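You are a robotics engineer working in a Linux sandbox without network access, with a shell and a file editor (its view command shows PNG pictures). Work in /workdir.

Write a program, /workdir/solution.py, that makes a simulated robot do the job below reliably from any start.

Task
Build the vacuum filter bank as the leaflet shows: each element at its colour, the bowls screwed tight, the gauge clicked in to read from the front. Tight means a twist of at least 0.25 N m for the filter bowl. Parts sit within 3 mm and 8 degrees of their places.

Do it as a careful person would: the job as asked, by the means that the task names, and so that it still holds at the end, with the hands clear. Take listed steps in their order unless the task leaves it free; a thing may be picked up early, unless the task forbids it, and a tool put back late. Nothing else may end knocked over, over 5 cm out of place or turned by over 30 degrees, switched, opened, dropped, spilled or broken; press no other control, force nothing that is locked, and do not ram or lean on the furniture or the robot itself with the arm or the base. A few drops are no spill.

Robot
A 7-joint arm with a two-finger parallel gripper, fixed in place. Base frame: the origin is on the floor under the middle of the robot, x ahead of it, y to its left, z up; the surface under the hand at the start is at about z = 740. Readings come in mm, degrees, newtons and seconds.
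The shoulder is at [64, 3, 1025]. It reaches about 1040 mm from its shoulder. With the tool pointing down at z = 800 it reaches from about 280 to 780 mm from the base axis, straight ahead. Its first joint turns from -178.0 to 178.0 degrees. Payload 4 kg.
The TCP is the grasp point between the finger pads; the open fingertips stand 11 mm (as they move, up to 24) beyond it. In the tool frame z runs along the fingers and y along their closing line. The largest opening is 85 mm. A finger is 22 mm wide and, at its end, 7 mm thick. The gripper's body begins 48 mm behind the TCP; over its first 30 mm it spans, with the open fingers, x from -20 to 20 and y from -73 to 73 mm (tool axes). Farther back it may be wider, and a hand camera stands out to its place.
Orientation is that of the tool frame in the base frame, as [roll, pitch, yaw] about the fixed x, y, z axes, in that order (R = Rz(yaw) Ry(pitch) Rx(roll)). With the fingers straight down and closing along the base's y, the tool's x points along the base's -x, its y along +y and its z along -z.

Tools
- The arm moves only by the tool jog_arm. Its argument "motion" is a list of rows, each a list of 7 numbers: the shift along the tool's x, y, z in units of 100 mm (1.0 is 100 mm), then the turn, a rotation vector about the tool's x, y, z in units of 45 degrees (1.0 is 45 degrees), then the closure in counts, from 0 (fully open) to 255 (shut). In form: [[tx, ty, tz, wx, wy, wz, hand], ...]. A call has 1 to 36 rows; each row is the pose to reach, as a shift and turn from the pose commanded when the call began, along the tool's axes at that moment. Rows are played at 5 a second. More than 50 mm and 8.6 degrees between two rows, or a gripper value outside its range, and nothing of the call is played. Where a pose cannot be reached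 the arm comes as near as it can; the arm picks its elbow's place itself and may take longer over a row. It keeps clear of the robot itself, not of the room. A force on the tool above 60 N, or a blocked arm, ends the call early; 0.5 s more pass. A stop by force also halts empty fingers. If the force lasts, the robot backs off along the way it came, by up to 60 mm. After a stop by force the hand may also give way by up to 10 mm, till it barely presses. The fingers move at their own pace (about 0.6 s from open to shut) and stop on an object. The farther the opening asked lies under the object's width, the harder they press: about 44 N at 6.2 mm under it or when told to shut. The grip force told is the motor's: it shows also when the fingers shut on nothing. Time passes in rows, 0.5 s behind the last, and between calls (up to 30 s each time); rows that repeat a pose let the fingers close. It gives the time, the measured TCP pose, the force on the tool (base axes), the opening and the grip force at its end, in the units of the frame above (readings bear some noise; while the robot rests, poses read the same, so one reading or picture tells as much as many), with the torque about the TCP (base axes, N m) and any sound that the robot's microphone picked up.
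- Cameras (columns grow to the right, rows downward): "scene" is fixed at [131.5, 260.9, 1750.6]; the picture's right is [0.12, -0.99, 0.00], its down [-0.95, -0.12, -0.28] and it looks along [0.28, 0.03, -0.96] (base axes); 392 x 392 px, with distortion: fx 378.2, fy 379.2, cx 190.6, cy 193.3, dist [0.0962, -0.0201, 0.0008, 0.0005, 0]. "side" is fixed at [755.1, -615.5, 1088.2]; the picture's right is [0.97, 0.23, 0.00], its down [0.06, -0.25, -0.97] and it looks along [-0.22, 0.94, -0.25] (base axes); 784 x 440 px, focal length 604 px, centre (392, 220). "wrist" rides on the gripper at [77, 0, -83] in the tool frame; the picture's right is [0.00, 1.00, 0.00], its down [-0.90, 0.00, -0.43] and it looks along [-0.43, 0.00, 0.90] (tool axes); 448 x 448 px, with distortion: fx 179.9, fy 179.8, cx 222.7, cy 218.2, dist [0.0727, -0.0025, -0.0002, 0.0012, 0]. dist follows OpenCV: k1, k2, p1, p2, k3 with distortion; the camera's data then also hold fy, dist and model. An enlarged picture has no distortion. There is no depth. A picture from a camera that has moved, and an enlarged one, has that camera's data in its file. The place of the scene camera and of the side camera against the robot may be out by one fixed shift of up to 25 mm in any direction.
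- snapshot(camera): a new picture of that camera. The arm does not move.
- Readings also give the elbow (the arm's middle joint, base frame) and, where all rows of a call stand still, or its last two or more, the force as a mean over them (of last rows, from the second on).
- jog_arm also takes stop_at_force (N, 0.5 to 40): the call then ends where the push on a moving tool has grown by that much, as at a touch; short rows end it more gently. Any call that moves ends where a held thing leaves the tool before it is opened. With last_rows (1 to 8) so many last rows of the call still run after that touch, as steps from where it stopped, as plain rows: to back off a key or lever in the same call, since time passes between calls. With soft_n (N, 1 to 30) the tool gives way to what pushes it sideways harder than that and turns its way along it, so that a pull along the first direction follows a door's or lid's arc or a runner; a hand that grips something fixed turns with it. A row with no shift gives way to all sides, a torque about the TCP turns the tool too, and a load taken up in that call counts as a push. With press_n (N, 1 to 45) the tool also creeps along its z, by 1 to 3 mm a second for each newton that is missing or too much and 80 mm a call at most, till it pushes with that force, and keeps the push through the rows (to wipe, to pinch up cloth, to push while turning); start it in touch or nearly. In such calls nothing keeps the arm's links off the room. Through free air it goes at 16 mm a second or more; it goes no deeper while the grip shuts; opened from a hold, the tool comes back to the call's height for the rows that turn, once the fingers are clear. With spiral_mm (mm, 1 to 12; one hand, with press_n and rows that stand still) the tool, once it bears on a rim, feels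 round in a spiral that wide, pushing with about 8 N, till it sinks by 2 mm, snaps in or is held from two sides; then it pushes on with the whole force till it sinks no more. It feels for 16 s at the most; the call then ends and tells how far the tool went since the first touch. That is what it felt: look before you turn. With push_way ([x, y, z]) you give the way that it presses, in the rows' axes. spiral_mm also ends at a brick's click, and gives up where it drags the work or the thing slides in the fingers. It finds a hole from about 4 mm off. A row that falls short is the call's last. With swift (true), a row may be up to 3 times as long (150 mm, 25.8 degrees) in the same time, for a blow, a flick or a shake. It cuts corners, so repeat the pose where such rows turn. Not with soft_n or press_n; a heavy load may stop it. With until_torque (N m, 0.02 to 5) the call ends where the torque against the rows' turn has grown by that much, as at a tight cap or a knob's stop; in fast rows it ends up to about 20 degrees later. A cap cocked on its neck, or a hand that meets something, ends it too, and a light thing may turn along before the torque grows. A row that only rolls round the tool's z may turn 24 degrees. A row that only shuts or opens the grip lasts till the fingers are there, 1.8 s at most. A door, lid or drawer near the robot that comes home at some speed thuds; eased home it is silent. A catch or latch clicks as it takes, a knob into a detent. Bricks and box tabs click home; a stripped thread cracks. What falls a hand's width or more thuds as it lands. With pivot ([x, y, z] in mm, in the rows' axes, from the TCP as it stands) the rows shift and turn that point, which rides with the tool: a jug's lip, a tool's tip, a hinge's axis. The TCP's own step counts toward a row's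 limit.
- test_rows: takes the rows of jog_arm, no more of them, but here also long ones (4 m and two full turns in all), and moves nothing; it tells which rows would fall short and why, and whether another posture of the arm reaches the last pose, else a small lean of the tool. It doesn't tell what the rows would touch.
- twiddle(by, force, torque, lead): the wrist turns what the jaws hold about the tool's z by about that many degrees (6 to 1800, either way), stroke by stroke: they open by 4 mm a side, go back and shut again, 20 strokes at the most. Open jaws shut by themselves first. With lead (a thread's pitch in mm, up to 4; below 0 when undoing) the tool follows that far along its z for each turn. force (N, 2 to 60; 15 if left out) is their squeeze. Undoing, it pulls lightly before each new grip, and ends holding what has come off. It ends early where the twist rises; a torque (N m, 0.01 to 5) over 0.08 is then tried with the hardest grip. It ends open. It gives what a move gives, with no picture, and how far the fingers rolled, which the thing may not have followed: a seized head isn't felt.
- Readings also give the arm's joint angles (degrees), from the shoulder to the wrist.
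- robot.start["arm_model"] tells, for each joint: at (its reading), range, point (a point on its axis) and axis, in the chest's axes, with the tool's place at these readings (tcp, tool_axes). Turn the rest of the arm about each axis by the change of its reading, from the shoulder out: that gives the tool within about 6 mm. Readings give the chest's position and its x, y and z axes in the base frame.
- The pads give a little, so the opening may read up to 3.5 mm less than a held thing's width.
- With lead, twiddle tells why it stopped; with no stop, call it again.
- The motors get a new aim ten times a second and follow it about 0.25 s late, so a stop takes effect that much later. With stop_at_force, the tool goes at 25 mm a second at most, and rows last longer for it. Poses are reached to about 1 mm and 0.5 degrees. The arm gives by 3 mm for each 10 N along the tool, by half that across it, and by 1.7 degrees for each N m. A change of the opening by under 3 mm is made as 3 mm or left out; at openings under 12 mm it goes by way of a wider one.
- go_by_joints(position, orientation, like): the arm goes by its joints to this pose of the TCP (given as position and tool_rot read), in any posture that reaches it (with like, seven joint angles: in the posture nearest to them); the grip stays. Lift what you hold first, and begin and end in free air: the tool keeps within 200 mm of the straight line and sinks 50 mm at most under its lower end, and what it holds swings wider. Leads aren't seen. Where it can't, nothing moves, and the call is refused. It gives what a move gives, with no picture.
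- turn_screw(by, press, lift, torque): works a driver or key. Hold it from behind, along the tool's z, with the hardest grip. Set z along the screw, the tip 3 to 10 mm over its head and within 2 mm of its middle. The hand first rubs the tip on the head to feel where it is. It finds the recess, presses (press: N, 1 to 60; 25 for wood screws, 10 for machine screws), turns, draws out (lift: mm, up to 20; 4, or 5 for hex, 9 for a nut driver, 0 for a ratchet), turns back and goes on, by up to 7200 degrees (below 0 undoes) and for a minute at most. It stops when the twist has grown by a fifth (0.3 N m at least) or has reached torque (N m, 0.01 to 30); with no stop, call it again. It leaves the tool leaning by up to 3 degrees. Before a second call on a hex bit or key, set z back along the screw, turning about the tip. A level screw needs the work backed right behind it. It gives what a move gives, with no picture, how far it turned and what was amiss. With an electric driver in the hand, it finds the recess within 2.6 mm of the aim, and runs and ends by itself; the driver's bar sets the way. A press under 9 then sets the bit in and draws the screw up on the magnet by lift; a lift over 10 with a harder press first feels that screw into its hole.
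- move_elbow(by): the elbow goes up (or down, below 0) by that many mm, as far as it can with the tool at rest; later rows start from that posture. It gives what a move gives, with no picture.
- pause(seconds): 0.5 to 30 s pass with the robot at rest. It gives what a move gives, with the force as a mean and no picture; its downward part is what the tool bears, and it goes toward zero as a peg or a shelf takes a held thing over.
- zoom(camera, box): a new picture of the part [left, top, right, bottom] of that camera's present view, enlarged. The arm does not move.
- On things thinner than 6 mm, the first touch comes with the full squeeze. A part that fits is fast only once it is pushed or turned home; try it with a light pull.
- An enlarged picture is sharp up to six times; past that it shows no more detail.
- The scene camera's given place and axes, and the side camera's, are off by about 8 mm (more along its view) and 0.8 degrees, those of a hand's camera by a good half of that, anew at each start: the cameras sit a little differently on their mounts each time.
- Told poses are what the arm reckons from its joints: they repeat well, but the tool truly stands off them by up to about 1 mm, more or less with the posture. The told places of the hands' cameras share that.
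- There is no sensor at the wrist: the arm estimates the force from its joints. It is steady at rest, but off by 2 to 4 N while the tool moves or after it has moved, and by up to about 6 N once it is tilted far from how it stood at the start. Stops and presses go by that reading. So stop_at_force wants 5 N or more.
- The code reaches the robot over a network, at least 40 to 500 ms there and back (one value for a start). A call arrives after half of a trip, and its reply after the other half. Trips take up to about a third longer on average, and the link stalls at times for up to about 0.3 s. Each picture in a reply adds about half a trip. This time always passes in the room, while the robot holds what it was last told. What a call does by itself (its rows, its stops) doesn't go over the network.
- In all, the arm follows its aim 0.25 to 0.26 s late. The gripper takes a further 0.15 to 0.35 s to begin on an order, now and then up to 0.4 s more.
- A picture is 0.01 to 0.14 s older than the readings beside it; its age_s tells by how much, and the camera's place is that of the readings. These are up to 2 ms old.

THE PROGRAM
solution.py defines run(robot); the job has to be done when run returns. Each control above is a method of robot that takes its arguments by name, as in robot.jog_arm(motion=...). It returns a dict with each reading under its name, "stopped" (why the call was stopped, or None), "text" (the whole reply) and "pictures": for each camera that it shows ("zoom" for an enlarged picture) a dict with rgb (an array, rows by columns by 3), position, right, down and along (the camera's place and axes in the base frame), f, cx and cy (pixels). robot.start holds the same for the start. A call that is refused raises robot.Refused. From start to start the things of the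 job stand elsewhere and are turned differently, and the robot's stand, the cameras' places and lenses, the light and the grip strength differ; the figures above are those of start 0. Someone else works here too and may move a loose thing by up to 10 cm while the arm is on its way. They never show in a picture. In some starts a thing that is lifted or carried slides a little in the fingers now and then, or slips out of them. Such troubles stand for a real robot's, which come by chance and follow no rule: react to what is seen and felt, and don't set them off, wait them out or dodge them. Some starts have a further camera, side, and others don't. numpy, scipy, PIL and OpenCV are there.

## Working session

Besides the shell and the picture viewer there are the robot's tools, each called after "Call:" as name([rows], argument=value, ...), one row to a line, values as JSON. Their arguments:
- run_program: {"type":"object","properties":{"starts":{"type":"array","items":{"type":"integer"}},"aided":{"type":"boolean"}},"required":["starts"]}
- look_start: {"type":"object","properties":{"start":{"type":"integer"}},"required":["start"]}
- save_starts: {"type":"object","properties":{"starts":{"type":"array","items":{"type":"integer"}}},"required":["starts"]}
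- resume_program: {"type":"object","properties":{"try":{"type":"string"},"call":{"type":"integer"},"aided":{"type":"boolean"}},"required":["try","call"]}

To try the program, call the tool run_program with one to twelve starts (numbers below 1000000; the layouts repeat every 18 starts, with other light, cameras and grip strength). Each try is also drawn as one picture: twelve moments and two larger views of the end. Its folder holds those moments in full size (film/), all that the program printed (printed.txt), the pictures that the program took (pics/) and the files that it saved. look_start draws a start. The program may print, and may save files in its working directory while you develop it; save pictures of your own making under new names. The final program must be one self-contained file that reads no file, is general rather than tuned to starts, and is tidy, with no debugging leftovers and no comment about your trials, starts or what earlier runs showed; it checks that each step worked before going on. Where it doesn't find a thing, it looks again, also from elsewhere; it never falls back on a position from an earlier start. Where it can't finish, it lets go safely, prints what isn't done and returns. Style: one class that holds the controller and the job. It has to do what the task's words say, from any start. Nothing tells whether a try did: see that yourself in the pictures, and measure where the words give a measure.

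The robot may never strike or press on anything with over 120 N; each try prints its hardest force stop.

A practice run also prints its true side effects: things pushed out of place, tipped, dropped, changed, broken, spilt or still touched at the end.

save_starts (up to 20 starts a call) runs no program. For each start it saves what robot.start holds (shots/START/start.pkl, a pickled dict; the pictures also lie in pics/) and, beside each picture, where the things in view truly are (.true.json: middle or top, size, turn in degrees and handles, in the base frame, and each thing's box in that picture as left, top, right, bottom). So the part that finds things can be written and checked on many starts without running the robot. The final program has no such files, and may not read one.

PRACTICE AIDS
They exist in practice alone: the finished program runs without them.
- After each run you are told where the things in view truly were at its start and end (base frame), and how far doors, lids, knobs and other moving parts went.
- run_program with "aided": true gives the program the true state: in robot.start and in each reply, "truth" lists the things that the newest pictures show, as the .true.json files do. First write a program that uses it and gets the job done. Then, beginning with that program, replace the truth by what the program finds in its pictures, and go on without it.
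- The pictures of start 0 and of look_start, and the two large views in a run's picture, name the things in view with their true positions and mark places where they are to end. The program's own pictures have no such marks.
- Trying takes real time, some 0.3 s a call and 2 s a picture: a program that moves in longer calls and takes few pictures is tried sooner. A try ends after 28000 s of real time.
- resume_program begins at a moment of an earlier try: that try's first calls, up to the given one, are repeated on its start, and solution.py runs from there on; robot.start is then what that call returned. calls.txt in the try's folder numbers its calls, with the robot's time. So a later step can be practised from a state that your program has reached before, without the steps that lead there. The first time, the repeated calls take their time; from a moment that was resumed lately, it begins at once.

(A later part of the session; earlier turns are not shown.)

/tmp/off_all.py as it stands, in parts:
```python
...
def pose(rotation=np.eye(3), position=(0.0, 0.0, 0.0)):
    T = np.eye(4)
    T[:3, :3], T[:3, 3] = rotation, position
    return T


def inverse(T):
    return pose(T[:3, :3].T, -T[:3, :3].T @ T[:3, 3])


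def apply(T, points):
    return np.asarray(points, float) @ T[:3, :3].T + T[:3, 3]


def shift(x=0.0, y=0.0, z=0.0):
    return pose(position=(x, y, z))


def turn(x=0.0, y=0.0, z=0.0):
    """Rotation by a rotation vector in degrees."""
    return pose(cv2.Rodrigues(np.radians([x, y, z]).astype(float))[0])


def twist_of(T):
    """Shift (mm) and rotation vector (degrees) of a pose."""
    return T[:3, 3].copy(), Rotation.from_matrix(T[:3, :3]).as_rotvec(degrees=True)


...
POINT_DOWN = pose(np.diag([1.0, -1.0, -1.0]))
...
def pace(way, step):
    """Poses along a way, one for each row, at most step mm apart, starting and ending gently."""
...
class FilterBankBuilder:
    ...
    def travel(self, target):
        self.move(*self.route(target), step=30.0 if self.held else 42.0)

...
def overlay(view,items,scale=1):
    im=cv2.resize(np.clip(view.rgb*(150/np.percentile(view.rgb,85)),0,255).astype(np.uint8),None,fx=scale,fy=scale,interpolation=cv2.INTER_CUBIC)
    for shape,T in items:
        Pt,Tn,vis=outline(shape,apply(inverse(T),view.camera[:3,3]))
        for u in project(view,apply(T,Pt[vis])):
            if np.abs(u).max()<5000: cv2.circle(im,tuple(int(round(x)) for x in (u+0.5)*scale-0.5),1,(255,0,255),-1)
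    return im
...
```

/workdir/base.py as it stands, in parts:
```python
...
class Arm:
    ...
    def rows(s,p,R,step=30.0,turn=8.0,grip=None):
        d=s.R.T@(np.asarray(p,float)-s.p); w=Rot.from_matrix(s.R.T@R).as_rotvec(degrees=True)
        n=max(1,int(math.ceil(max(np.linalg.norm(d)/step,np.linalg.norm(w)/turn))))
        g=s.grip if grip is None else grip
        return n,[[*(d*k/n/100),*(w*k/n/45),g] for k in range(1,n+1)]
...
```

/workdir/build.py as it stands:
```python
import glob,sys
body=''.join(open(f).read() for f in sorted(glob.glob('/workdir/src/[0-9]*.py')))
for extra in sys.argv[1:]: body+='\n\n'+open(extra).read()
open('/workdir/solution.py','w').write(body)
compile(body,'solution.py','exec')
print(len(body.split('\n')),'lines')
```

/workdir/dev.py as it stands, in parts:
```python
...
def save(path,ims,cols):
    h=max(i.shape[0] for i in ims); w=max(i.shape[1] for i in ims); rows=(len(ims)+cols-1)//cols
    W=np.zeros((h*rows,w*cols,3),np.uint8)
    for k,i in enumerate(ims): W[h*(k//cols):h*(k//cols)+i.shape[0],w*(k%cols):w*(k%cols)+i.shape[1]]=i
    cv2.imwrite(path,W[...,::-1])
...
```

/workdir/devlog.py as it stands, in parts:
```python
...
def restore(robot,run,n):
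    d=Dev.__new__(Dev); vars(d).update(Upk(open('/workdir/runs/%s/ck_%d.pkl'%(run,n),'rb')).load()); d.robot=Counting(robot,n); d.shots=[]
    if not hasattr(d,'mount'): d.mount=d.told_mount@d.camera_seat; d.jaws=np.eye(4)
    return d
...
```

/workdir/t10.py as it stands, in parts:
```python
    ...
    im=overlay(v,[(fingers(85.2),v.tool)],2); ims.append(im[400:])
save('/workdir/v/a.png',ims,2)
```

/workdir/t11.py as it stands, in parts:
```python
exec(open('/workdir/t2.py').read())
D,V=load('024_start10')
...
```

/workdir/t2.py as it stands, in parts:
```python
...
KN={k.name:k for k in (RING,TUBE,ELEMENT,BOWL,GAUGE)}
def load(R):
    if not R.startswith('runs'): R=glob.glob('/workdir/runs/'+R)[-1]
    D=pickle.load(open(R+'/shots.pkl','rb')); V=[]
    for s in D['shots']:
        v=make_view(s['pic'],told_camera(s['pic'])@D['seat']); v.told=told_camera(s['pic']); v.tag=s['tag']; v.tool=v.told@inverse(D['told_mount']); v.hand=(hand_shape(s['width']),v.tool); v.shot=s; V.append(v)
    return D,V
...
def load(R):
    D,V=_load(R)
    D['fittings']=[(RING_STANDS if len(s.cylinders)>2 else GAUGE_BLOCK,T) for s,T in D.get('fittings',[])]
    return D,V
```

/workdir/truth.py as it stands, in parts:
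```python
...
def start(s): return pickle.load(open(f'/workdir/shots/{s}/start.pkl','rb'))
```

Call:
resume_program(try="017_start10", call=88)

```text
start 10: the program ran to its end; ended at 619 s after 172 calls; force stops 0; side effects: none; picture: runs/031_start10/film.png
truly, at the start (base frame, mm): filter manifold middle [447.0, -92.0, 770.0], turned -95.0 degrees; seal ring middle [382.0, 305.0, 760.0], turned 90.0 degrees; core tube middle [330.0, 304.0, 773.0], turned 171.0 degrees; white filter element middle [512.0, 167.0, 769.0], turned 44.0 degrees; seal ring middle [382.0, 220.0, 760.0], turned 90.0 degrees; core tube middle [456.0, 220.0, 773.0], turned 90.0 degrees; yellow filter element middle [531.0, 340.0, 769.0], turned 50.0 degrees; seal ring middle [382.0, 135.0, 760.0], turned 90.0 degrees; core tube middle [630.0, 66.0, 765.0], turned 76.0 degrees; green filter element middle [528.0, 220.0, 769.0], turned 90.0 degrees; filter bowl middle [503.0, -315.0, 782.0], turned 90.0 degrees; filter bowl middle [503.0, -400.0, 782.0], turned 90.0 degrees; filter bowl middle [503.0, -485.0, 782.0], turned 90.0 degrees; vacuum gauge middle [398.0, -400.0, 768.0], turned -90.0 degrees; parts board middle [448.0, 220.0, 750.0], turned -90.0 degrees; leaflet middle [783.0, -86.0, 873.0], turned -87.0 degrees
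truly, at the end (base frame, mm): filter manifold middle [447.0, -92.0, 770.0], turned -95.0 degrees; seal ring middle [442.0, -144.0, 772.0], turned -158.0 degrees; core tube middle [449.0, -68.0, 810.0], turned -15.0 degrees; white filter element middle [458.0, 9.0, 806.0], turned -96.0 degrees; seal ring middle [456.0, 9.0, 772.0], turned 27.0 degrees; core tube middle [457.0, 9.0, 810.0], turned -38.0 degrees; yellow filter element middle [449.0, -68.0, 806.0], turned -121.0 degrees; seal ring middle [449.0, -68.0, 772.0], turned -6.0 degrees; core tube middle [443.0, -145.0, 810.0], turned -163.0 degrees; green filter element middle [440.0, -135.0, 850.0], turned -168.0 degrees; filter bowl middle [503.0, -315.0, 782.0], turned 90.0 degrees; filter bowl middle [503.0, -400.0, 782.0], turned 90.0 degrees; filter bowl middle [503.0, -485.0, 782.0], turned 90.0 degrees; vacuum gauge middle [398.0, -400.0, 768.0], turned -90.0 degrees; parts board middle [448.0, -400.0, 751.0], turned -90.0 degrees; leaflet middle [783.0, -86.0, 873.0], turned -87.0 degrees
[0.0, -0.5, 0.1] F [-0.7, -1.2, 20.7] T [0.45, 0.4, 0.18] w 31.9/29.2
[  537 #30]  relax off [-1.1, -0.6, 1.5] rot [0.1, -0.4, 0.1] F [0.7, -1.1, 14.3] T [0.41, 0.31, 0.18] w 31.9/28.9
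[  541 #31] after [-1.7, 1.5, -2.8] [-0.1, 0.1, 0.0] 0.79
[  541 #31] grip filter element at [531. 340. 748.] stance [36, 581, 792, 0, 0, -6] lean 0 w 32.9 True 0.1s
[  547 #32] confirm 0.74 [-0.0, 0.0, 0.0] [-0.0, 0.0, -0.0]
[  567 #33] hold 0.74 foot moved [-0.7, 0.06, 2.12] y 0.03 swing [-0.1, -0.5, -0.0] w 32.3 29.3
[  567 #33] track 0.91 [-0.1, 0.3, -0.2] [-0.0, -0.0, -0.0] tool-view [-0.33, 0.21, -0.32]
[  569 #34] hold 0.79 foot moved [0.1, 0.05, -0.05] y 0.05 swing [-0.1, 0.1, -0.0] w 32.3 29.7
[  569 #34] track 0.92 [0.1, 0.1, -0.0] [-0.0, 0.0, -0.0] tool-view [-0.1, 0.28, -0.45]
[  571 #34] pre off [0.8, -0.5, -53.5] rot [-0.1, 0.1, -0.3] F [0.8, -2.2, 1.8] T [0.43, 0.03, 0.06] w 32.3/29.6
[  577 #34] in False off [0.5, 0.3, 1.3] rot [0.1, -0.3, 0.2] F [1.3, -2.3, 2.3] T [0.42, 0.17, 0.16] w 32.3/29.7
[  581 #35] after [0.2, -0.2, -2.0] [-0.1, 0.1, 0.0] 0.77
[  581 #35] grip filter element at [528. 220. 748.] stance [25, 517, 792, 0, 0, -5] lean 0 w 32.9 True 0.1s
[  587 #36] confirm 0.75 [-0.0, 0.1, 0.0] [0.0, 0.0, 0.0]
[  604 #37] hold 0.65 foot moved [-2.29, 0.11, 3.41] y 0.08 swing [-0.1, -0.0, -0.0] w 32.3 29.3
[  604 #37] track 0.9 [-0.1, -0.5, 0.0] [0.0, -0.0, 0.0] tool-view [-0.08, 0.05, -0.45]
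[  607 #38] hold 0.72 foot moved [-1.27, 0.1, 0.1] y 0.15 swing [-0.1, -2.1, -0.0] w 32.3 29.6
[  607 #38] track 0.89 [0.0, -0.1, -0.3] [0.0, 0.0, 0.0] tool-view [0.13, -0.0, -0.27]
[  608 #39] hold 0.68 foot moved [1.04, 0.0, 0.29] y 0.15 swing [-0.0, 2.5, 0.0] w 32.3 28.6
[  608 #39] track 0.9 [0.3, 0.3, 0.4] [0.0, -0.0, -0.0] tool-view [-0.09, 0.36, -0.73]
[  610 #40] hold 0.7 foot moved [-1.09, 0.04, 0.45] y 0.18 swing [-0.1, -1.0, -0.0] w 32.3 29.1
[  610 #40] track 0.87 [-0.1, -0.2, -0.2] [0.0, 0.0, 0.0] tool-view [0.23, 0.3, -0.26]
[  612 #40] pre off [0.5, -0.7, -53.8] rot [0.1, 0.2, 0.1] F [1.5, -1.7, 0.8] T [0.38, 0.27, 0.15] w 32.3/28.9
[  614 #40]    ! [441.9, -142.1, 879.1] F [0.5, -0.5, 2.3] w 32.3 stopped in row 7: the force on the tool changed by as much as was asked; the commanded pose now lies on the row's line, as far along as the tool got
[  614 #40] in True off [0.0, 0.4, -46.4] rot [0.1, 0.2, 0.1] F [0.5, -0.5, 2.3] T [0.2, 0.06, 0.19] w 32.3/28.9
[  619 #41] after [-1.6, -2.7, 3.3] [-3.7, 1.7, 0.0] 0.5
[  619 #41] checkpoint 260 filter element
```

```bash
cd /workdir; grep -v "track\|confirm" runs/031_start10/printed.txt | cut -c1-170 | sed -n 8,90p
```

```text
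[  292 #4] press False off [-0.1, -0.1, 0.9] rot [-0.1, -0.1, -0.3] F [-0.4, 0.2, 9.9] T [0.19, 0.08, 0.08] w 44.1/1.3
[  294 #5] after [0.1, -0.8, -1.0] [-0.1, 0.1, 0.0] 0.95
[  294 #5] grip seal ring at [382. 135. 758.] stance [19, 374, 778, 20, 25, 52] lean 0.0 w 9.0 True 0.3s
[  316 #7] hold 0.71 foot moved [0.92, 0.21, 0.9] y -18.1 swing [-1.3, 1.2, 0.6] w 9.1 29.6
[  318 #8] hold 0.79 foot moved [-0.17, -0.1, 0.28] y -18.2 swing [0.0, -0.4, -0.0] w 9.1 30.0
[  320 #8] pre off [-0.9, -11.9, -18.7] rot [0.1, 0.2, -0.1] F [0.0, -0.9, -0.2] T [0.27, 0.01, 0.33] w 9.1/29.9
[  323 #8] in False off [0.5, -6.6, -9.7] rot [0.2, -0.3, 0.2] F [0.1, -0.8, -0.7] T [0.37, -0.06, 0.36] w 9.1/29.5
[  331 #9] press0 off [-0.4, 0.4, -12.9] rot [-0.2, -0.1, 0.1] F [2.2, 0.6, 1.1] T [0.04, 0.21, 0.15] w 44.1/0.0
[  334 #9] press False off [0.2, -0.2, 0.9] rot [-0.2, -0.1, -0.4] F [0.1, -1.7, 7.7] T [0.36, 0.14, 0.17] w 44.1/0.7
[  335 #10] after [0.9, -0.3, -0.8] [-0.1, 0.1, -0.0] 0.93
[  335 #10] grip seal ring at [382. 305. 758.] stance [47, 454, 778, -30, 11, -20] lean 0.0 w 9.0 True 0.3s
[  359 #12] hold 0.71 foot moved [0.18, 0.04, 0.43] y 18.31 swing [0.2, 1.9, 1.0] w 9.1 29.6
[  361 #13] hold 0.7 foot moved [-0.13, 0.1, 0.28] y 18.41 swing [-0.0, -0.1, -0.0] w 9.1 29.4
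[  363 #13] pre off [-0.6, 11.7, -18.6] rot [0.4, 0.0, -0.2] F [1.2, -0.7, -1.4] T [0.23, 0.06, 0.34] w 9.1/29.6
[  365 #13] in False off [-0.5, 6.2, -9.8] rot [-0.4, 0.0, -0.0] F [0.7, -1.1, -1.4] T [0.27, 0.2, 0.39] w 9.1/29.5
[  373 #14] press0 off [0.6, 0.4, -12.7] rot [0.2, 0.0, 0.0] F [1.1, 0.3, 1.6] T [0.1, 0.11, -0.03] w 43.7/0.0
[  376 #14] press False off [-0.5, -0.1, 1.2] rot [-0.0, 0.2, 0.0] F [0.3, 1.1, 7.5] T [-0.1, 0.24, 0.11] w 44.1/0.7
[  378 #15] after [-0.2, -1.1, -0.8] [-0.1, 0.1, -0.0] 0.85
[  378 #15] checkpoint 150 seal ring
[  378 #15] grip core tube at [456. 220. 748.] stance [29, 453, 799, 0, 0, 6] lean 0 w 16.0 True 0.3s
[  401 #17] hold 0.57 foot moved [-0.87, 0.0, 1.57] y -0.0 swing [-0.0, -0.5, 0.0] w 15.6 20.9
[  403 #18] hold 0.56 foot moved [-0.32, 0.03, 0.3] y 0.02 swing [-0.0, -0.1, -0.0] w 15.6 21.7
[  405 #18] pre off [0.3, 0.2, -20.2] rot [-0.1, -0.2, -0.0] F [1.5, -0.6, 0.4] T [0.14, 0.17, 0.07] w 15.6/21.8
[  408 #18] in False off [-0.1, -0.3, 1.5] rot [0.1, 0.3, -0.1] F [0.9, -0.1, 2.4] T [0.06, 0.05, -0.07] w 15.6/20.5
[  410 #18]  push off [-0.1, -0.3, 1.5] rot [0.1, 0.3, -0.0] F [0.3, 0.0, 4.9] T [0.05, 0.07, -0.07] w 15.6/20.7
[  411 #18]  push off [-0.2, -0.4, 1.6] rot [0.1, 0.2, -0.0] F [-0.6, 0.0, 9.3] T [0.06, 0.11, -0.09] w 15.6/21.2
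[  412 #18]  push off [-0.7, -0.5, 2.4] rot [0.2, 0.2, -0.1] F [-0.5, -0.8, 9.7] T [0.23, 0.06, -0.09] w 14.8/20.5
[  414 #18]  push off [-0.7, -0.4, 2.4] rot [0.2, 0.2, -0.1] F [-0.2, -0.9, 11.6] T [0.24, 0.08, -0.08] w 14.8/19.6
[  415 #18]  push off [-0.8, -0.5, 3.5] rot [0.3, 0.1, -0.1] F [-0.8, -0.5, 13.6] T [0.29, 0.09, -0.09] w 14.8/19.9
[  416 #18]  push off [-0.5, -0.7, 4.8] rot [0.3, 0.1, -0.1] F [-1.8, -0.2, 14.5] T [0.19, 0.06, -0.09] w 14.8/20.9
[  418 #18]  relax off [-0.5, -0.7, 4.9] rot [0.3, 0.1, -0.1] F [0.0, 0.0, 7.3] T [0.18, -0.03, -0.09] w 14.8/19.8
[  422 #19] after [0.3, 0.4, -0.9] [-0.1, 0.1, 0.0] 0.76
[  422 #19] grip core tube at [330. 304. 748.] stance [48, 407, 799, 0, 0, -4] lean 0 w 16.0 True 0.3s
[  448 #21] hold 0.68 foot moved [-0.82, 0.01, 1.58] y 0.02 swing [0.0, -0.8, 0.0] w 15.6 19.0
[  450 #22] hold 0.65 foot moved [-0.2, 0.1, 0.41] y 0.1 swing [-0.0, 0.1, -0.0] w 15.6 19.4
[  452 #22] pre off [0.6, -0.3, -19.9] rot [-0.2, 0.1, -0.2] F [1.1, -0.4, 2.1] T [0.22, 0.11, -0.01] w 15.6/19.6
[  455 #22] in False off [-0.5, -0.1, 1.4] rot [-0.2, 0.1, -0.2] F [2.0, -1.0, 2.1] T [0.25, 0.23, 0.1] w 15.6/19.1
[  459 #23] after [0.8, -0.4, -0.2] [-0.1, 0.1, -0.0] 0.85
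[  459 #23] grip core tube at [630.  66. 740.] stance [7, 574, 791, 0, 0, -7] lean 0 w 16.0 True 0.3s
[  483 #25] hold 0.53 foot moved [-0.85, 0.03, 1.85] y 0.02 swing [-0.0, -0.9, -0.0] w 14.8 18.4
[  485 #26] hold 0.56 foot moved [-0.16, 0.12, 0.4] y 0.09 swing [-0.1, 0.3, -0.0] w 14.8 19.2
[  487 #26] pre off [0.4, 0.1, -19.8] rot [-0.2, -0.2, -0.3] F [0.2, -0.3, 1.3] T [0.17, 0.02, 0.03] w 14.8/19.6
[  490 #26] in False off [-0.2, -0.0, 1.7] rot [0.1, 0.1, 0.1] F [0.5, -0.6, 0.2] T [0.06, 0.0, -0.02] w 14.8/18.9
[  494 #27] after [-0.4, -1.0, -0.5] [-0.1, 0.1, -0.0] 0.88
[  494 #27] checkpoint 203 core tube
[  494 #27] grip filter element at [512. 167. 748.] stance [20, 482, 792, 0, 0, 8] lean 0 w 32.9 True 0.1s
[  518 #29] hold 0.73 foot moved [-0.54, 0.06, 1.22] y 0.08 swing [0.1, -0.5, -0.0] w 31.9 29.1
[  520 #30] hold 0.73 foot moved [0.0, -0.01, 0.06] y 0.08 swing [0.0, 0.0, 0.0] w 31.9 29.2
[  522 #30] pre off [1.8, -0.1, -54.6] rot [-0.3, 0.1, 0.1] F [2.1, 0.9, 1.8] T [0.14, 0.25, 0.1] w 31.9/28.9
[  528 #30] in False off [-1.1, -0.1, 1.3] rot [0.1, -0.2, 0.1] F [1.9, -1.3, 3.2] T [0.29, 0.17, 0.16] w 31.9/29.9
[  529 #30]  push off [-1.1, -0.1, 1.3] rot [0.0, -0.2, 0.1] F [1.3, -1.4, 5.7] T [0.33, 0.23, 0.17] w 31.9/29.5
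[  530 #30]  push off [-1.1, -0.3, 1.4] rot [0.0, -0.3, 0.1] F [0.4, -1.7, 10.1] T [0.39, 0.31, 0.19] w 31.9/29.4
[  532 #30]  push off [-1.1, -0.4, 1.4] rot [-0.1, -0.3, 0.1] F [-0.3, -1.6, 12.5] T [0.41, 0.32, 0.19] w 31.9/28.7
[  533 #30]  push off [-1.2, -0.5, 1.4] rot [0.0, -0.4, 0.1] F [0.1, -1.2, 16.5] T [0.43, 0.36, 0.18] w 31.9/29.2
[  534 #30]  push off [-1.1, -0.5, 1.5] rot [0.0, -0.5, 0.1] F [-0.2, -1.3, 18.4] T [0.45, 0.38, 0.19] w 31.9/29.4
[  536 #30]  push off [-1.1, -0.6, 1.5] rot [0.0, -0.5, 0.1] F [-0.7, -1.2, 20.7] T [0.45, 0.4, 0.18] w 31.9/29.2
[  537 #30]  relax off [-1.1, -0.6, 1.5] rot [0.1, -0.4, 0.1] F [0.7, -1.1, 14.3] T [0.41, 0.31, 0.18] w 31.9/28.9
[  541 #31] after [-1.7, 1.5, -2.8] [-0.1, 0.1, 0.0] 0.79
[  541 #31] grip filter element at [531. 340. 748.] stance [36, 581, 792, 0, 0, -6] lean 0 w 32.9 True 0.1s
[  567 #33] hold 0.74 foot moved [-0.7, 0.06, 2.12] y 0.03 swing [-0.1, -0.5, -0.0] w 32.3 29.3
[  569 #34] hold 0.79 foot moved [0.1, 0.05, -0.05] y 0.05 swing [-0.1, 0.1, -0.0] w 32.3 29.7
[  571 #34] pre off [0.8, -0.5, -53.5] rot [-0.1, 0.1, -0.3] F [0.8, -2.2, 1.8] T [0.43, 0.03, 0.06] w 32.3/29.6
[  577 #34] in False off [0.5, 0.3, 1.3] rot [0.1, -0.3, 0.2] F [1.3, -2.3, 2.3] T [0.42, 0.17, 0.16] w 32.3/29.7
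[  581 #35] after [0.2, -0.2, -2.0] [-0.1, 0.1, 0.0] 0.77
[  581 #35] grip filter element at [528. 220. 748.] stance [25, 517, 792, 0, 0, -5] lean 0 w 32.9 True 0.1s
[  604 #37] hold 0.65 foot moved [-2.29, 0.11, 3.41] y 0.08 swing [-0.1, -0.0, -0.0] w 32.3 29.3
[  607 #38] hold 0.72 foot moved [-1.27, 0.1, 0.1] y 0.15 swing [-0.1, -2.1, -0.0] w 32.3 29.6
[  608 #39] hold 0.68 foot moved [1.04, 0.0, 0.29] y 0.15 swing [-0.0, 2.5, 0.0] w 32.3 28.6
[  610 #40] hold 0.7 foot moved [-1.09, 0.04, 0.45] y 0.18 swing [-0.1, -1.0, -0.0] w 32.3 29.1
[  612 #40] pre off [0.5, -0.7, -53.8] rot [0.1, 0.2, 0.1] F [1.5, -1.7, 0.8] T [0.38, 0.27, 0.15] w 32.3/28.9
[  614 #40]    ! [441.9, -142.1, 879.1] F [0.5, -0.5, 2.3] w 32.3 stopped in row 7: the force on the tool changed by as much as was asked; the commanded pose now lies on 
[  614 #40] in True off [0.0, 0.4, -46.4] rot [0.1, 0.2, 0.1] F [0.5, -0.5, 2.3] T [0.2, 0.06, 0.19] w 32.3/28.9
[  619 #41] after [-1.6, -2.7, 3.3] [-3.7, 1.7, 0.0] 0.5
[  619 #41] checkpoint 260 filter element
```

```bash
cd /workdir; cat t2.py; cat > showh.py <<'E'
# showh.py RUN cols n...  : overlays incl. held part
exec(open('/workdir/t2.py').read())
D,V=load(sys.argv[1]); ims=[]
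for a in sys.argv[3:]:
    n=int(a.rstrip('r')); v=V[n]; s=V[min(n+1,len(V)-1)].shot; items=[]
    if not a.endswith('r'):
        if 'hold' in v.shot: items=[(KN[v.shot['hold'][0]].shape,v.tool@v.shot['hold'][1])]
        else: items=[(KN[k].shape,T) for k,T,_ in s['parts']]
    im=overlay(v,items,1); cv2.putText(im,'%d %s'%(n,v.tag),(4,16),0,0.55,(255,255,0),2); ims.append(im)
save('/workdir/v/a.png',ims,int(sys.argv[2]))
E
python3 showh.py 031_start10 3 15r 34r 40r 34 39 40
```

```text
exec(open('/workdir/dev.py').read())
KN={k.name:k for k in (RING,TUBE,ELEMENT,BOWL,GAUGE)}
def load(R):
    if not R.startswith('runs'): R=glob.glob('/workdir/runs/'+R)[-1]
    D=pickle.load(open(R+'/shots.pkl','rb')); V=[]
    for s in D['shots']:
        v=make_view(s['pic'],told_camera(s['pic'])@D['seat']); v.told=told_camera(s['pic']); v.tag=s['tag']; v.tool=v.told@inverse(D['told_mount']); v.hand=(hand_shape(s['width']),v.tool); v.shot=s; V.append(v)
    return D,V
_load=load
def load(R):
    D,V=_load(R)
    D['fittings']=[(RING_STANDS if len(s.cylinders)>2 else GAUGE_BLOCK,T) for s,T in D.get('fittings',[])]
    return D,V
```

View /workdir/v/a.png

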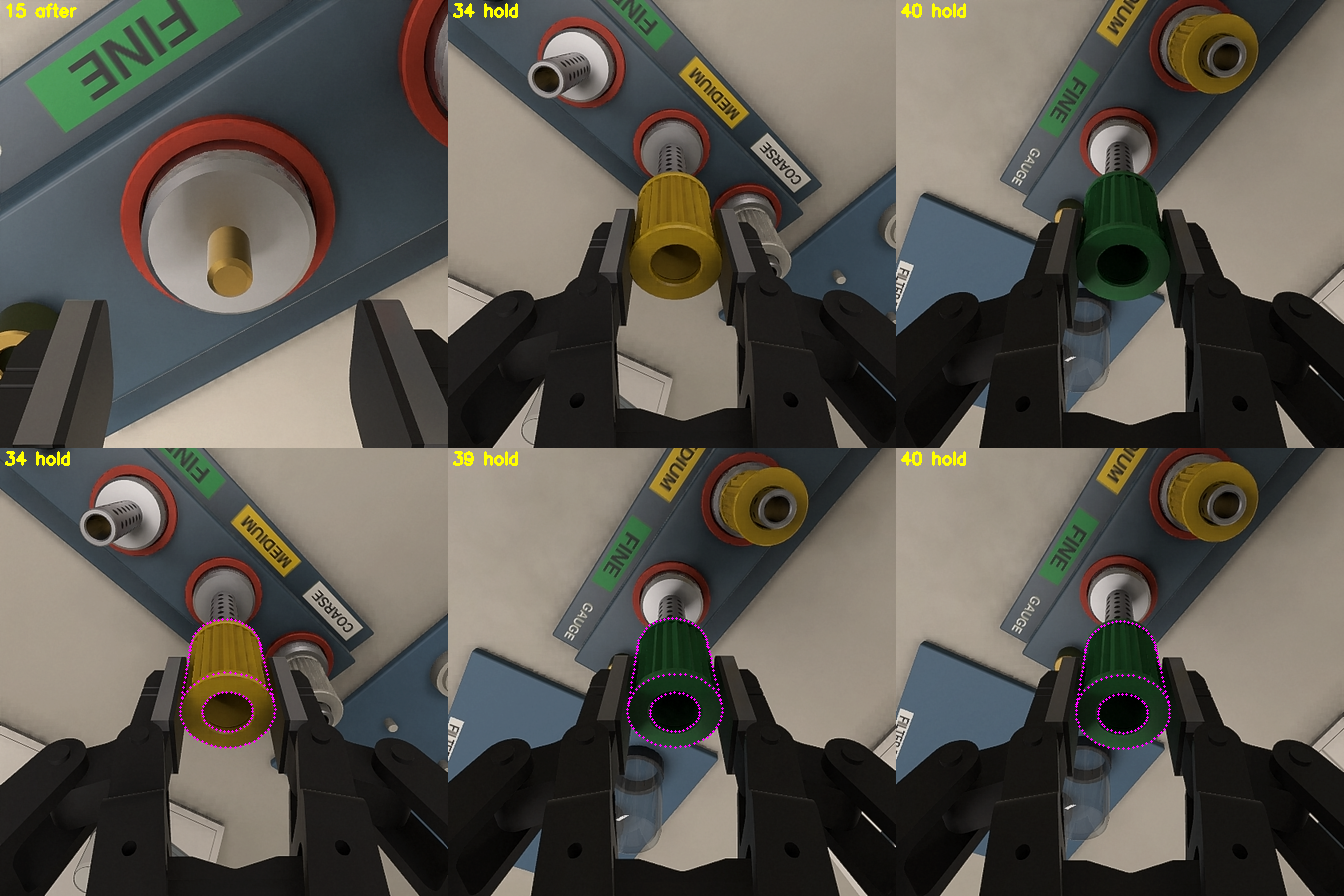

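```bash
cd /workdir
cat > exp11.py <<'E'
def run(robot):
    d=restore(robot,'031_start10',203)
    try:
        rng=np.random.default_rng(1)
        def cmd(rows,**o):
            global A
            tw=[twist_of(inverse(A)@T) for T in rows]
            r=d.robot.jog_arm(motion=[[*(m/100),*(w/45),150] for m,w in tw],**o); A=rows[-1]; return err(r)
        def err(r):
            T=pose(Rotation.from_euler("xyz", r["tool_rot"], degrees=True).as_matrix(), r["position"])
            return '%s/%s'%((T[:3,3]-A[:3,3]).round(1).tolist(),twist_of(T@inverse(A))[1].round(1).tolist())
        base=shift(*apply(d.manifold,(-25,0,170)))@turn(z=-10)@POINT_DOWN
        d.travel(base)
        r=d.robot.pause(seconds=2)
        global A
        A=pose(Rotation.from_euler("xyz", r["tool_rot"], degrees=True).as_matrix(), r["position"])
        for i in range(7):
            T=shift(*rng.uniform(-60,60,2),rng.uniform(0,40))@base@turn(z=rng.uniform(-40,40))
            out=[cmd(pace([A,T],30)+[T]*2)]
            for k in range(2): out.append(err(d.robot.pause(seconds=0.5)))
            T=shift(z=-12)@T; out.append('| down '+cmd(pace([A,T],30)+[T]*2)); out.append(err(d.robot.pause(seconds=1)))
            for k in range(2):
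                T=shift(z=-8)@T; out.append('| feel '+cmd(pace([A,T],2.5)+[T],stop_at_force=8))
            print(' '.join(out))
    except Exception: traceback.print_exc()
E
python3 build.py devlog.py exp11.py
```

```text
1489 lines
```

Call:
resume_program(try="031_start10", call=203)

```text
start 10: the program ran to its end; ended at 589 s after 51 calls; force stops 0; side effects: none; picture: runs/032_start10/film.png
truly, at the start (base frame, mm): filter manifold middle [447.0, -92.0, 770.0], turned -95.0 degrees; seal ring middle [382.0, 305.0, 760.0], turned 90.0 degrees; core tube middle [330.0, 304.0, 773.0], turned 171.0 degrees; white filter element middle [512.0, 167.0, 769.0], turned 44.0 degrees; seal ring middle [382.0, 220.0, 760.0], turned 90.0 degrees; core tube middle [456.0, 220.0, 773.0], turned 90.0 degrees; yellow filter element middle [531.0, 340.0, 769.0], turned 50.0 degrees; seal ring middle [382.0, 135.0, 760.0], turned 90.0 degrees; core tube middle [630.0, 66.0, 765.0], turned 76.0 degrees; green filter element middle [528.0, 220.0, 769.0], turned 90.0 degrees; filter bowl middle [503.0, -315.0, 782.0], turned 90.0 degrees; filter bowl middle [503.0, -400.0, 782.0], turned 90.0 degrees; filter bowl middle [503.0, -485.0, 782.0], turned 90.0 degrees; vacuum gauge middle [398.0, -400.0, 768.0], turned -90.0 degrees; parts board middle [448.0, 220.0, 750.0], turned -90.0 degrees; leaflet middle [783.0, -86.0, 873.0], turned -87.0 degrees
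truly, at the end (base frame, mm): filter manifold middle [447.0, -92.0, 770.0], turned -95.0 degrees; seal ring middle [442.0, -144.0, 772.0], turned -158.0 degrees; core tube middle [450.0, -68.0, 810.0], turned -15.0 degrees; white filter element middle [512.0, 167.0, 769.0], turned 44.0 degrees; seal ring middle [456.0, 9.0, 772.0], turned 27.0 degrees; core tube middle [457.0, 9.0, 810.0], turned -38.0 degrees; yellow filter element middle [531.0, 340.0, 769.0], turned 50.0 degrees; seal ring middle [449.0, -68.0, 772.0], turned -6.0 degrees; core tube middle [442.0, -144.0, 810.0], turned -164.0 degrees; green filter element middle [528.0, 220.0, 769.0], turned 90.0 degrees; filter bowl middle [503.0, -315.0, 782.0], turned 90.0 degrees; filter bowl middle [503.0, -400.0, 782.0], turned 90.0 degrees; filter bowl middle [503.0, -485.0, 782.0], turned 90.0 degrees; vacuum gauge middle [398.0, -400.0, 768.0], turned -90.0 degrees; leaflet middle [783.0, -86.0, 873.0], turned -87.0 degrees; parts board middle [448.0, 220.0, 750.0], turned -90.0 degrees
[-0.3, -0.5, 0.9]/[0.4, 0.1, 0.3] [-0.3, -0.5, 0.8]/[0.4, 0.1, 0.3] [-0.3, -0.5, 0.8]/[0.4, 0.1, 0.3] | down [-0.5, -0.3, -0.0]/[0.4, 0.1, 0.3] [-0.3, -0.3, 0.2]/[0.4, 0.1, 0.3] | feel [0.1, -0.4, 0.9]/[0.4, 0.1, 0.3] | feel [-0.2, -0.5, 0.2]/[0.4, 0.1, 0.3]
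[0.1, -0.7, -0.2]/[0.0, 0.2, -0.2] [0.1, -0.7, -0.3]/[0.0, 0.2, -0.2] [0.1, -0.7, -0.3]/[0.0, 0.2, -0.2] | down [-1.0, -0.2, -0.1]/[0.5, 0.2, 0.3] [-0.9, -0.2, 0.0]/[0.5, 0.2, 0.3] | feel [0.1, -1.1, -0.5]/[0.5, 0.2, 0.3] | feel [-0.4, -1.0, 0.3]/[0.5, 0.2, 0.3]
[-0.1, -0.4, -0.5]/[0.5, -0.1, 0.2] [-0.1, -0.4, -0.4]/[0.5, -0.1, 0.2] [-0.1, -0.4, -0.4]/[0.5, -0.1, 0.2] | down [-0.0, -0.5, -0.6]/[0.5, -0.1, 0.2] [0.1, -0.5, -0.5]/[0.5, -0.1, 0.2] | feel [-0.3, -0.2, -0.2]/[0.5, -0.1, 0.2] | feel [-0.4, -0.4, -0.6]/[0.5, -0.1, 0.2]
[-0.5, -0.9, 0.2]/[0.2, -0.1, -0.0] [-0.5, -0.9, 0.2]/[0.2, -0.1, -0.0] [-0.5, -0.9, 0.2]/[0.2, -0.1, -0.0] | down [-0.2, -0.3, -0.0]/[0.2, -0.1, -0.0] [-0.1, -0.4, -0.0]/[0.2, -0.1, -0.0] | feel [-0.4, -0.4, 0.8]/[0.2, -0.1, -0.0] | feel [0.1, -0.8, 0.2]/[0.2, -0.1, -0.0]
[-0.4, -0.8, -0.4]/[0.1, -0.3, 0.2] [-0.5, -0.8, -0.5]/[0.1, -0.3, 0.2] [-0.4, -0.8, -0.5]/[0.1, -0.3, 0.2] | down [-0.3, -0.2, -0.1]/[0.1, -0.3, 0.2] [-0.2, -0.2, -0.0]/[0.1, -0.3, 0.2] | feel [-0.1, -0.4, -0.1]/[0.1, -0.3, 0.2] | feel [-0.1, -0.2, 0.1]/[0.1, -0.3, 0.2]
[-0.0, -0.2, -0.3]/[0.2, 0.2, 0.2] [-0.1, -0.2, -0.3]/[0.2, 0.2, 0.2] [-0.1, -0.2, -0.3]/[0.2, 0.2, 0.2] | down [0.1, -0.1, -0.3]/[0.2, 0.2, 0.2] [0.1, -0.1, -0.3]/[0.2, 0.2, 0.2] | feel [-0.1, -0.2, -0.2]/[0.2, 0.2, 0.2] | feel [-0.2, -0.1, 0.2]/[0.2, 0.2, 0.2]
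[0.0, -1.0, 0.2]/[0.3, -0.1, 0.2] [-0.1, -1.0, 0.2]/[0.3, -0.1, 0.2] [-0.1, -1.0, 0.2]/[0.3, -0.1, 0.2] | down [-0.5, -0.0, 0.4]/[0.3, -0.1, 0.2] [-0.5, -0.1, 0.4]/[0.3, -0.1, 0.2] | feel [-0.1, -0.5, -0.3]/[0.3, -0.1, 0.2] | feel [-0.7, -0.5, -0.2]/[0.3, -0.1, 0.2]
```

```bash
cd /workdir; ls runs/031_start10 runs/031_start10/pics | head -20; head -c 900 runs/031_start10/calls.txt; sed -n 100,104p runs/031_start10/calls.txt | cut -c1-400; cat runs/031_start10/pics/$(ls runs/031_start10/pics | grep json | tail -1); python3 - <<'E'
import pickle
D=pickle.load(open('/workdir/shots/10/start.pkl','rb'))
print({k:v for k,v in D['pictures']['wrist'].items() if k!='rgb'}, D['position'], D['tool_rot'])
E
```

```text
runs/031_start10:
calls.txt
ck_150.pkl
ck_203.pkl
ck_260.pkl
film
film.png
pics
printed.txt
shots.pkl
solution.py

runs/031_start10/pics:
112_zoom.json
112_zoom.png
114_zoom.json
114_zoom.png
116_zoom.json
116_zoom.png
123_zoom.json
1 2.0 s jog_arm
2 9.3 s go_by_joints
3 10.6 s jog_arm
4 10.8 s snapshot
5 34.0 s jog_arm
6 34.2 s zoom
7 43.8 s jog_arm
8 44.0 s zoom
9 47.7 s jog_arm
10 47.9 s zoom
11 50.7 s jog_arm
12 51.0 s zoom
13 53.7 s jog_arm
14 53.9 s zoom
15 60.5 s jog_arm
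16 60.7 s zoom
17 63.5 s jog_arm
18 63.7 s zoom
19 68.3 s jog_arm
20 68.6 s zoom
21 73.1 s jog_arm
22 73.4 s zoom
23 78.6 s jog_arm
24 78.8 s zoom
25 82.7 s jog_arm
26 82.9 s zoom
27 92.5 s jog_arm
28 92.7 s zoom
29 97.2 s jog_arm
30 97.4 s zoom
31 102.6 s jog_arm
32 102.8 s zoom
33 107.1 s jog_arm
34 107.3 s zoom
35 111.9 s jog_arm
36 112.1 s zoom
37 115.5 s jog_arm
38 115.8 s zoom
39 124.6 s jog_arm
40 124.8 s zoom
41 128.2 s jog_arm
42 128.5 s zoom
43 133.7 s jog_arm
44 133.9 s zoom
45 137.3 s jog_arm
46 137.6 s zoom
47 142.7 s jog_arm
48 142.9 s zoom
49 146.3 s jog_arm
50 146.5 s zoom
51 159.7 s jog_arm
52 159.9 s zoom
53 163.3 s jog_arm
100 277.9 s zoom
101 279.5 s jog_arm
102 281.8 s jog_arm
103 283.2 s jog_arm
104 285.7 s jog_arm
{"position": [404.6, -76.1, 1012.4], "right": [0.8699, 0.4931, -0.0042], "down": [0.4489, -0.7883, 0.4208], "along": [0.2042, -0.368, -0.9071], "f": 899.6, "cx": 217.7, "cy": 293.9, "age_s": 0.125}{'position': array([ 371. ,  103.7, 1129.6]), 'right': array([1.8e-03, 1.0e+00, 3.0e-04]), 'down': array([ 0.9016, -0.0018,  0.4325]), 'along': array([ 4.325e-01, -5.000e-04, -9.016e-01]), 'f': 179.9, 'cx': 222.7, 'cy': 218.2, 'fy': 179.8, 'dist': array([ 0.0727, -0.0025, -0.0002,  0.0012,  0.    ]), 'model': 'radial', 'age_s': 0.124} [448.3, 104.2, 1047.0] [179.9, 0.1, 180.0]
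```

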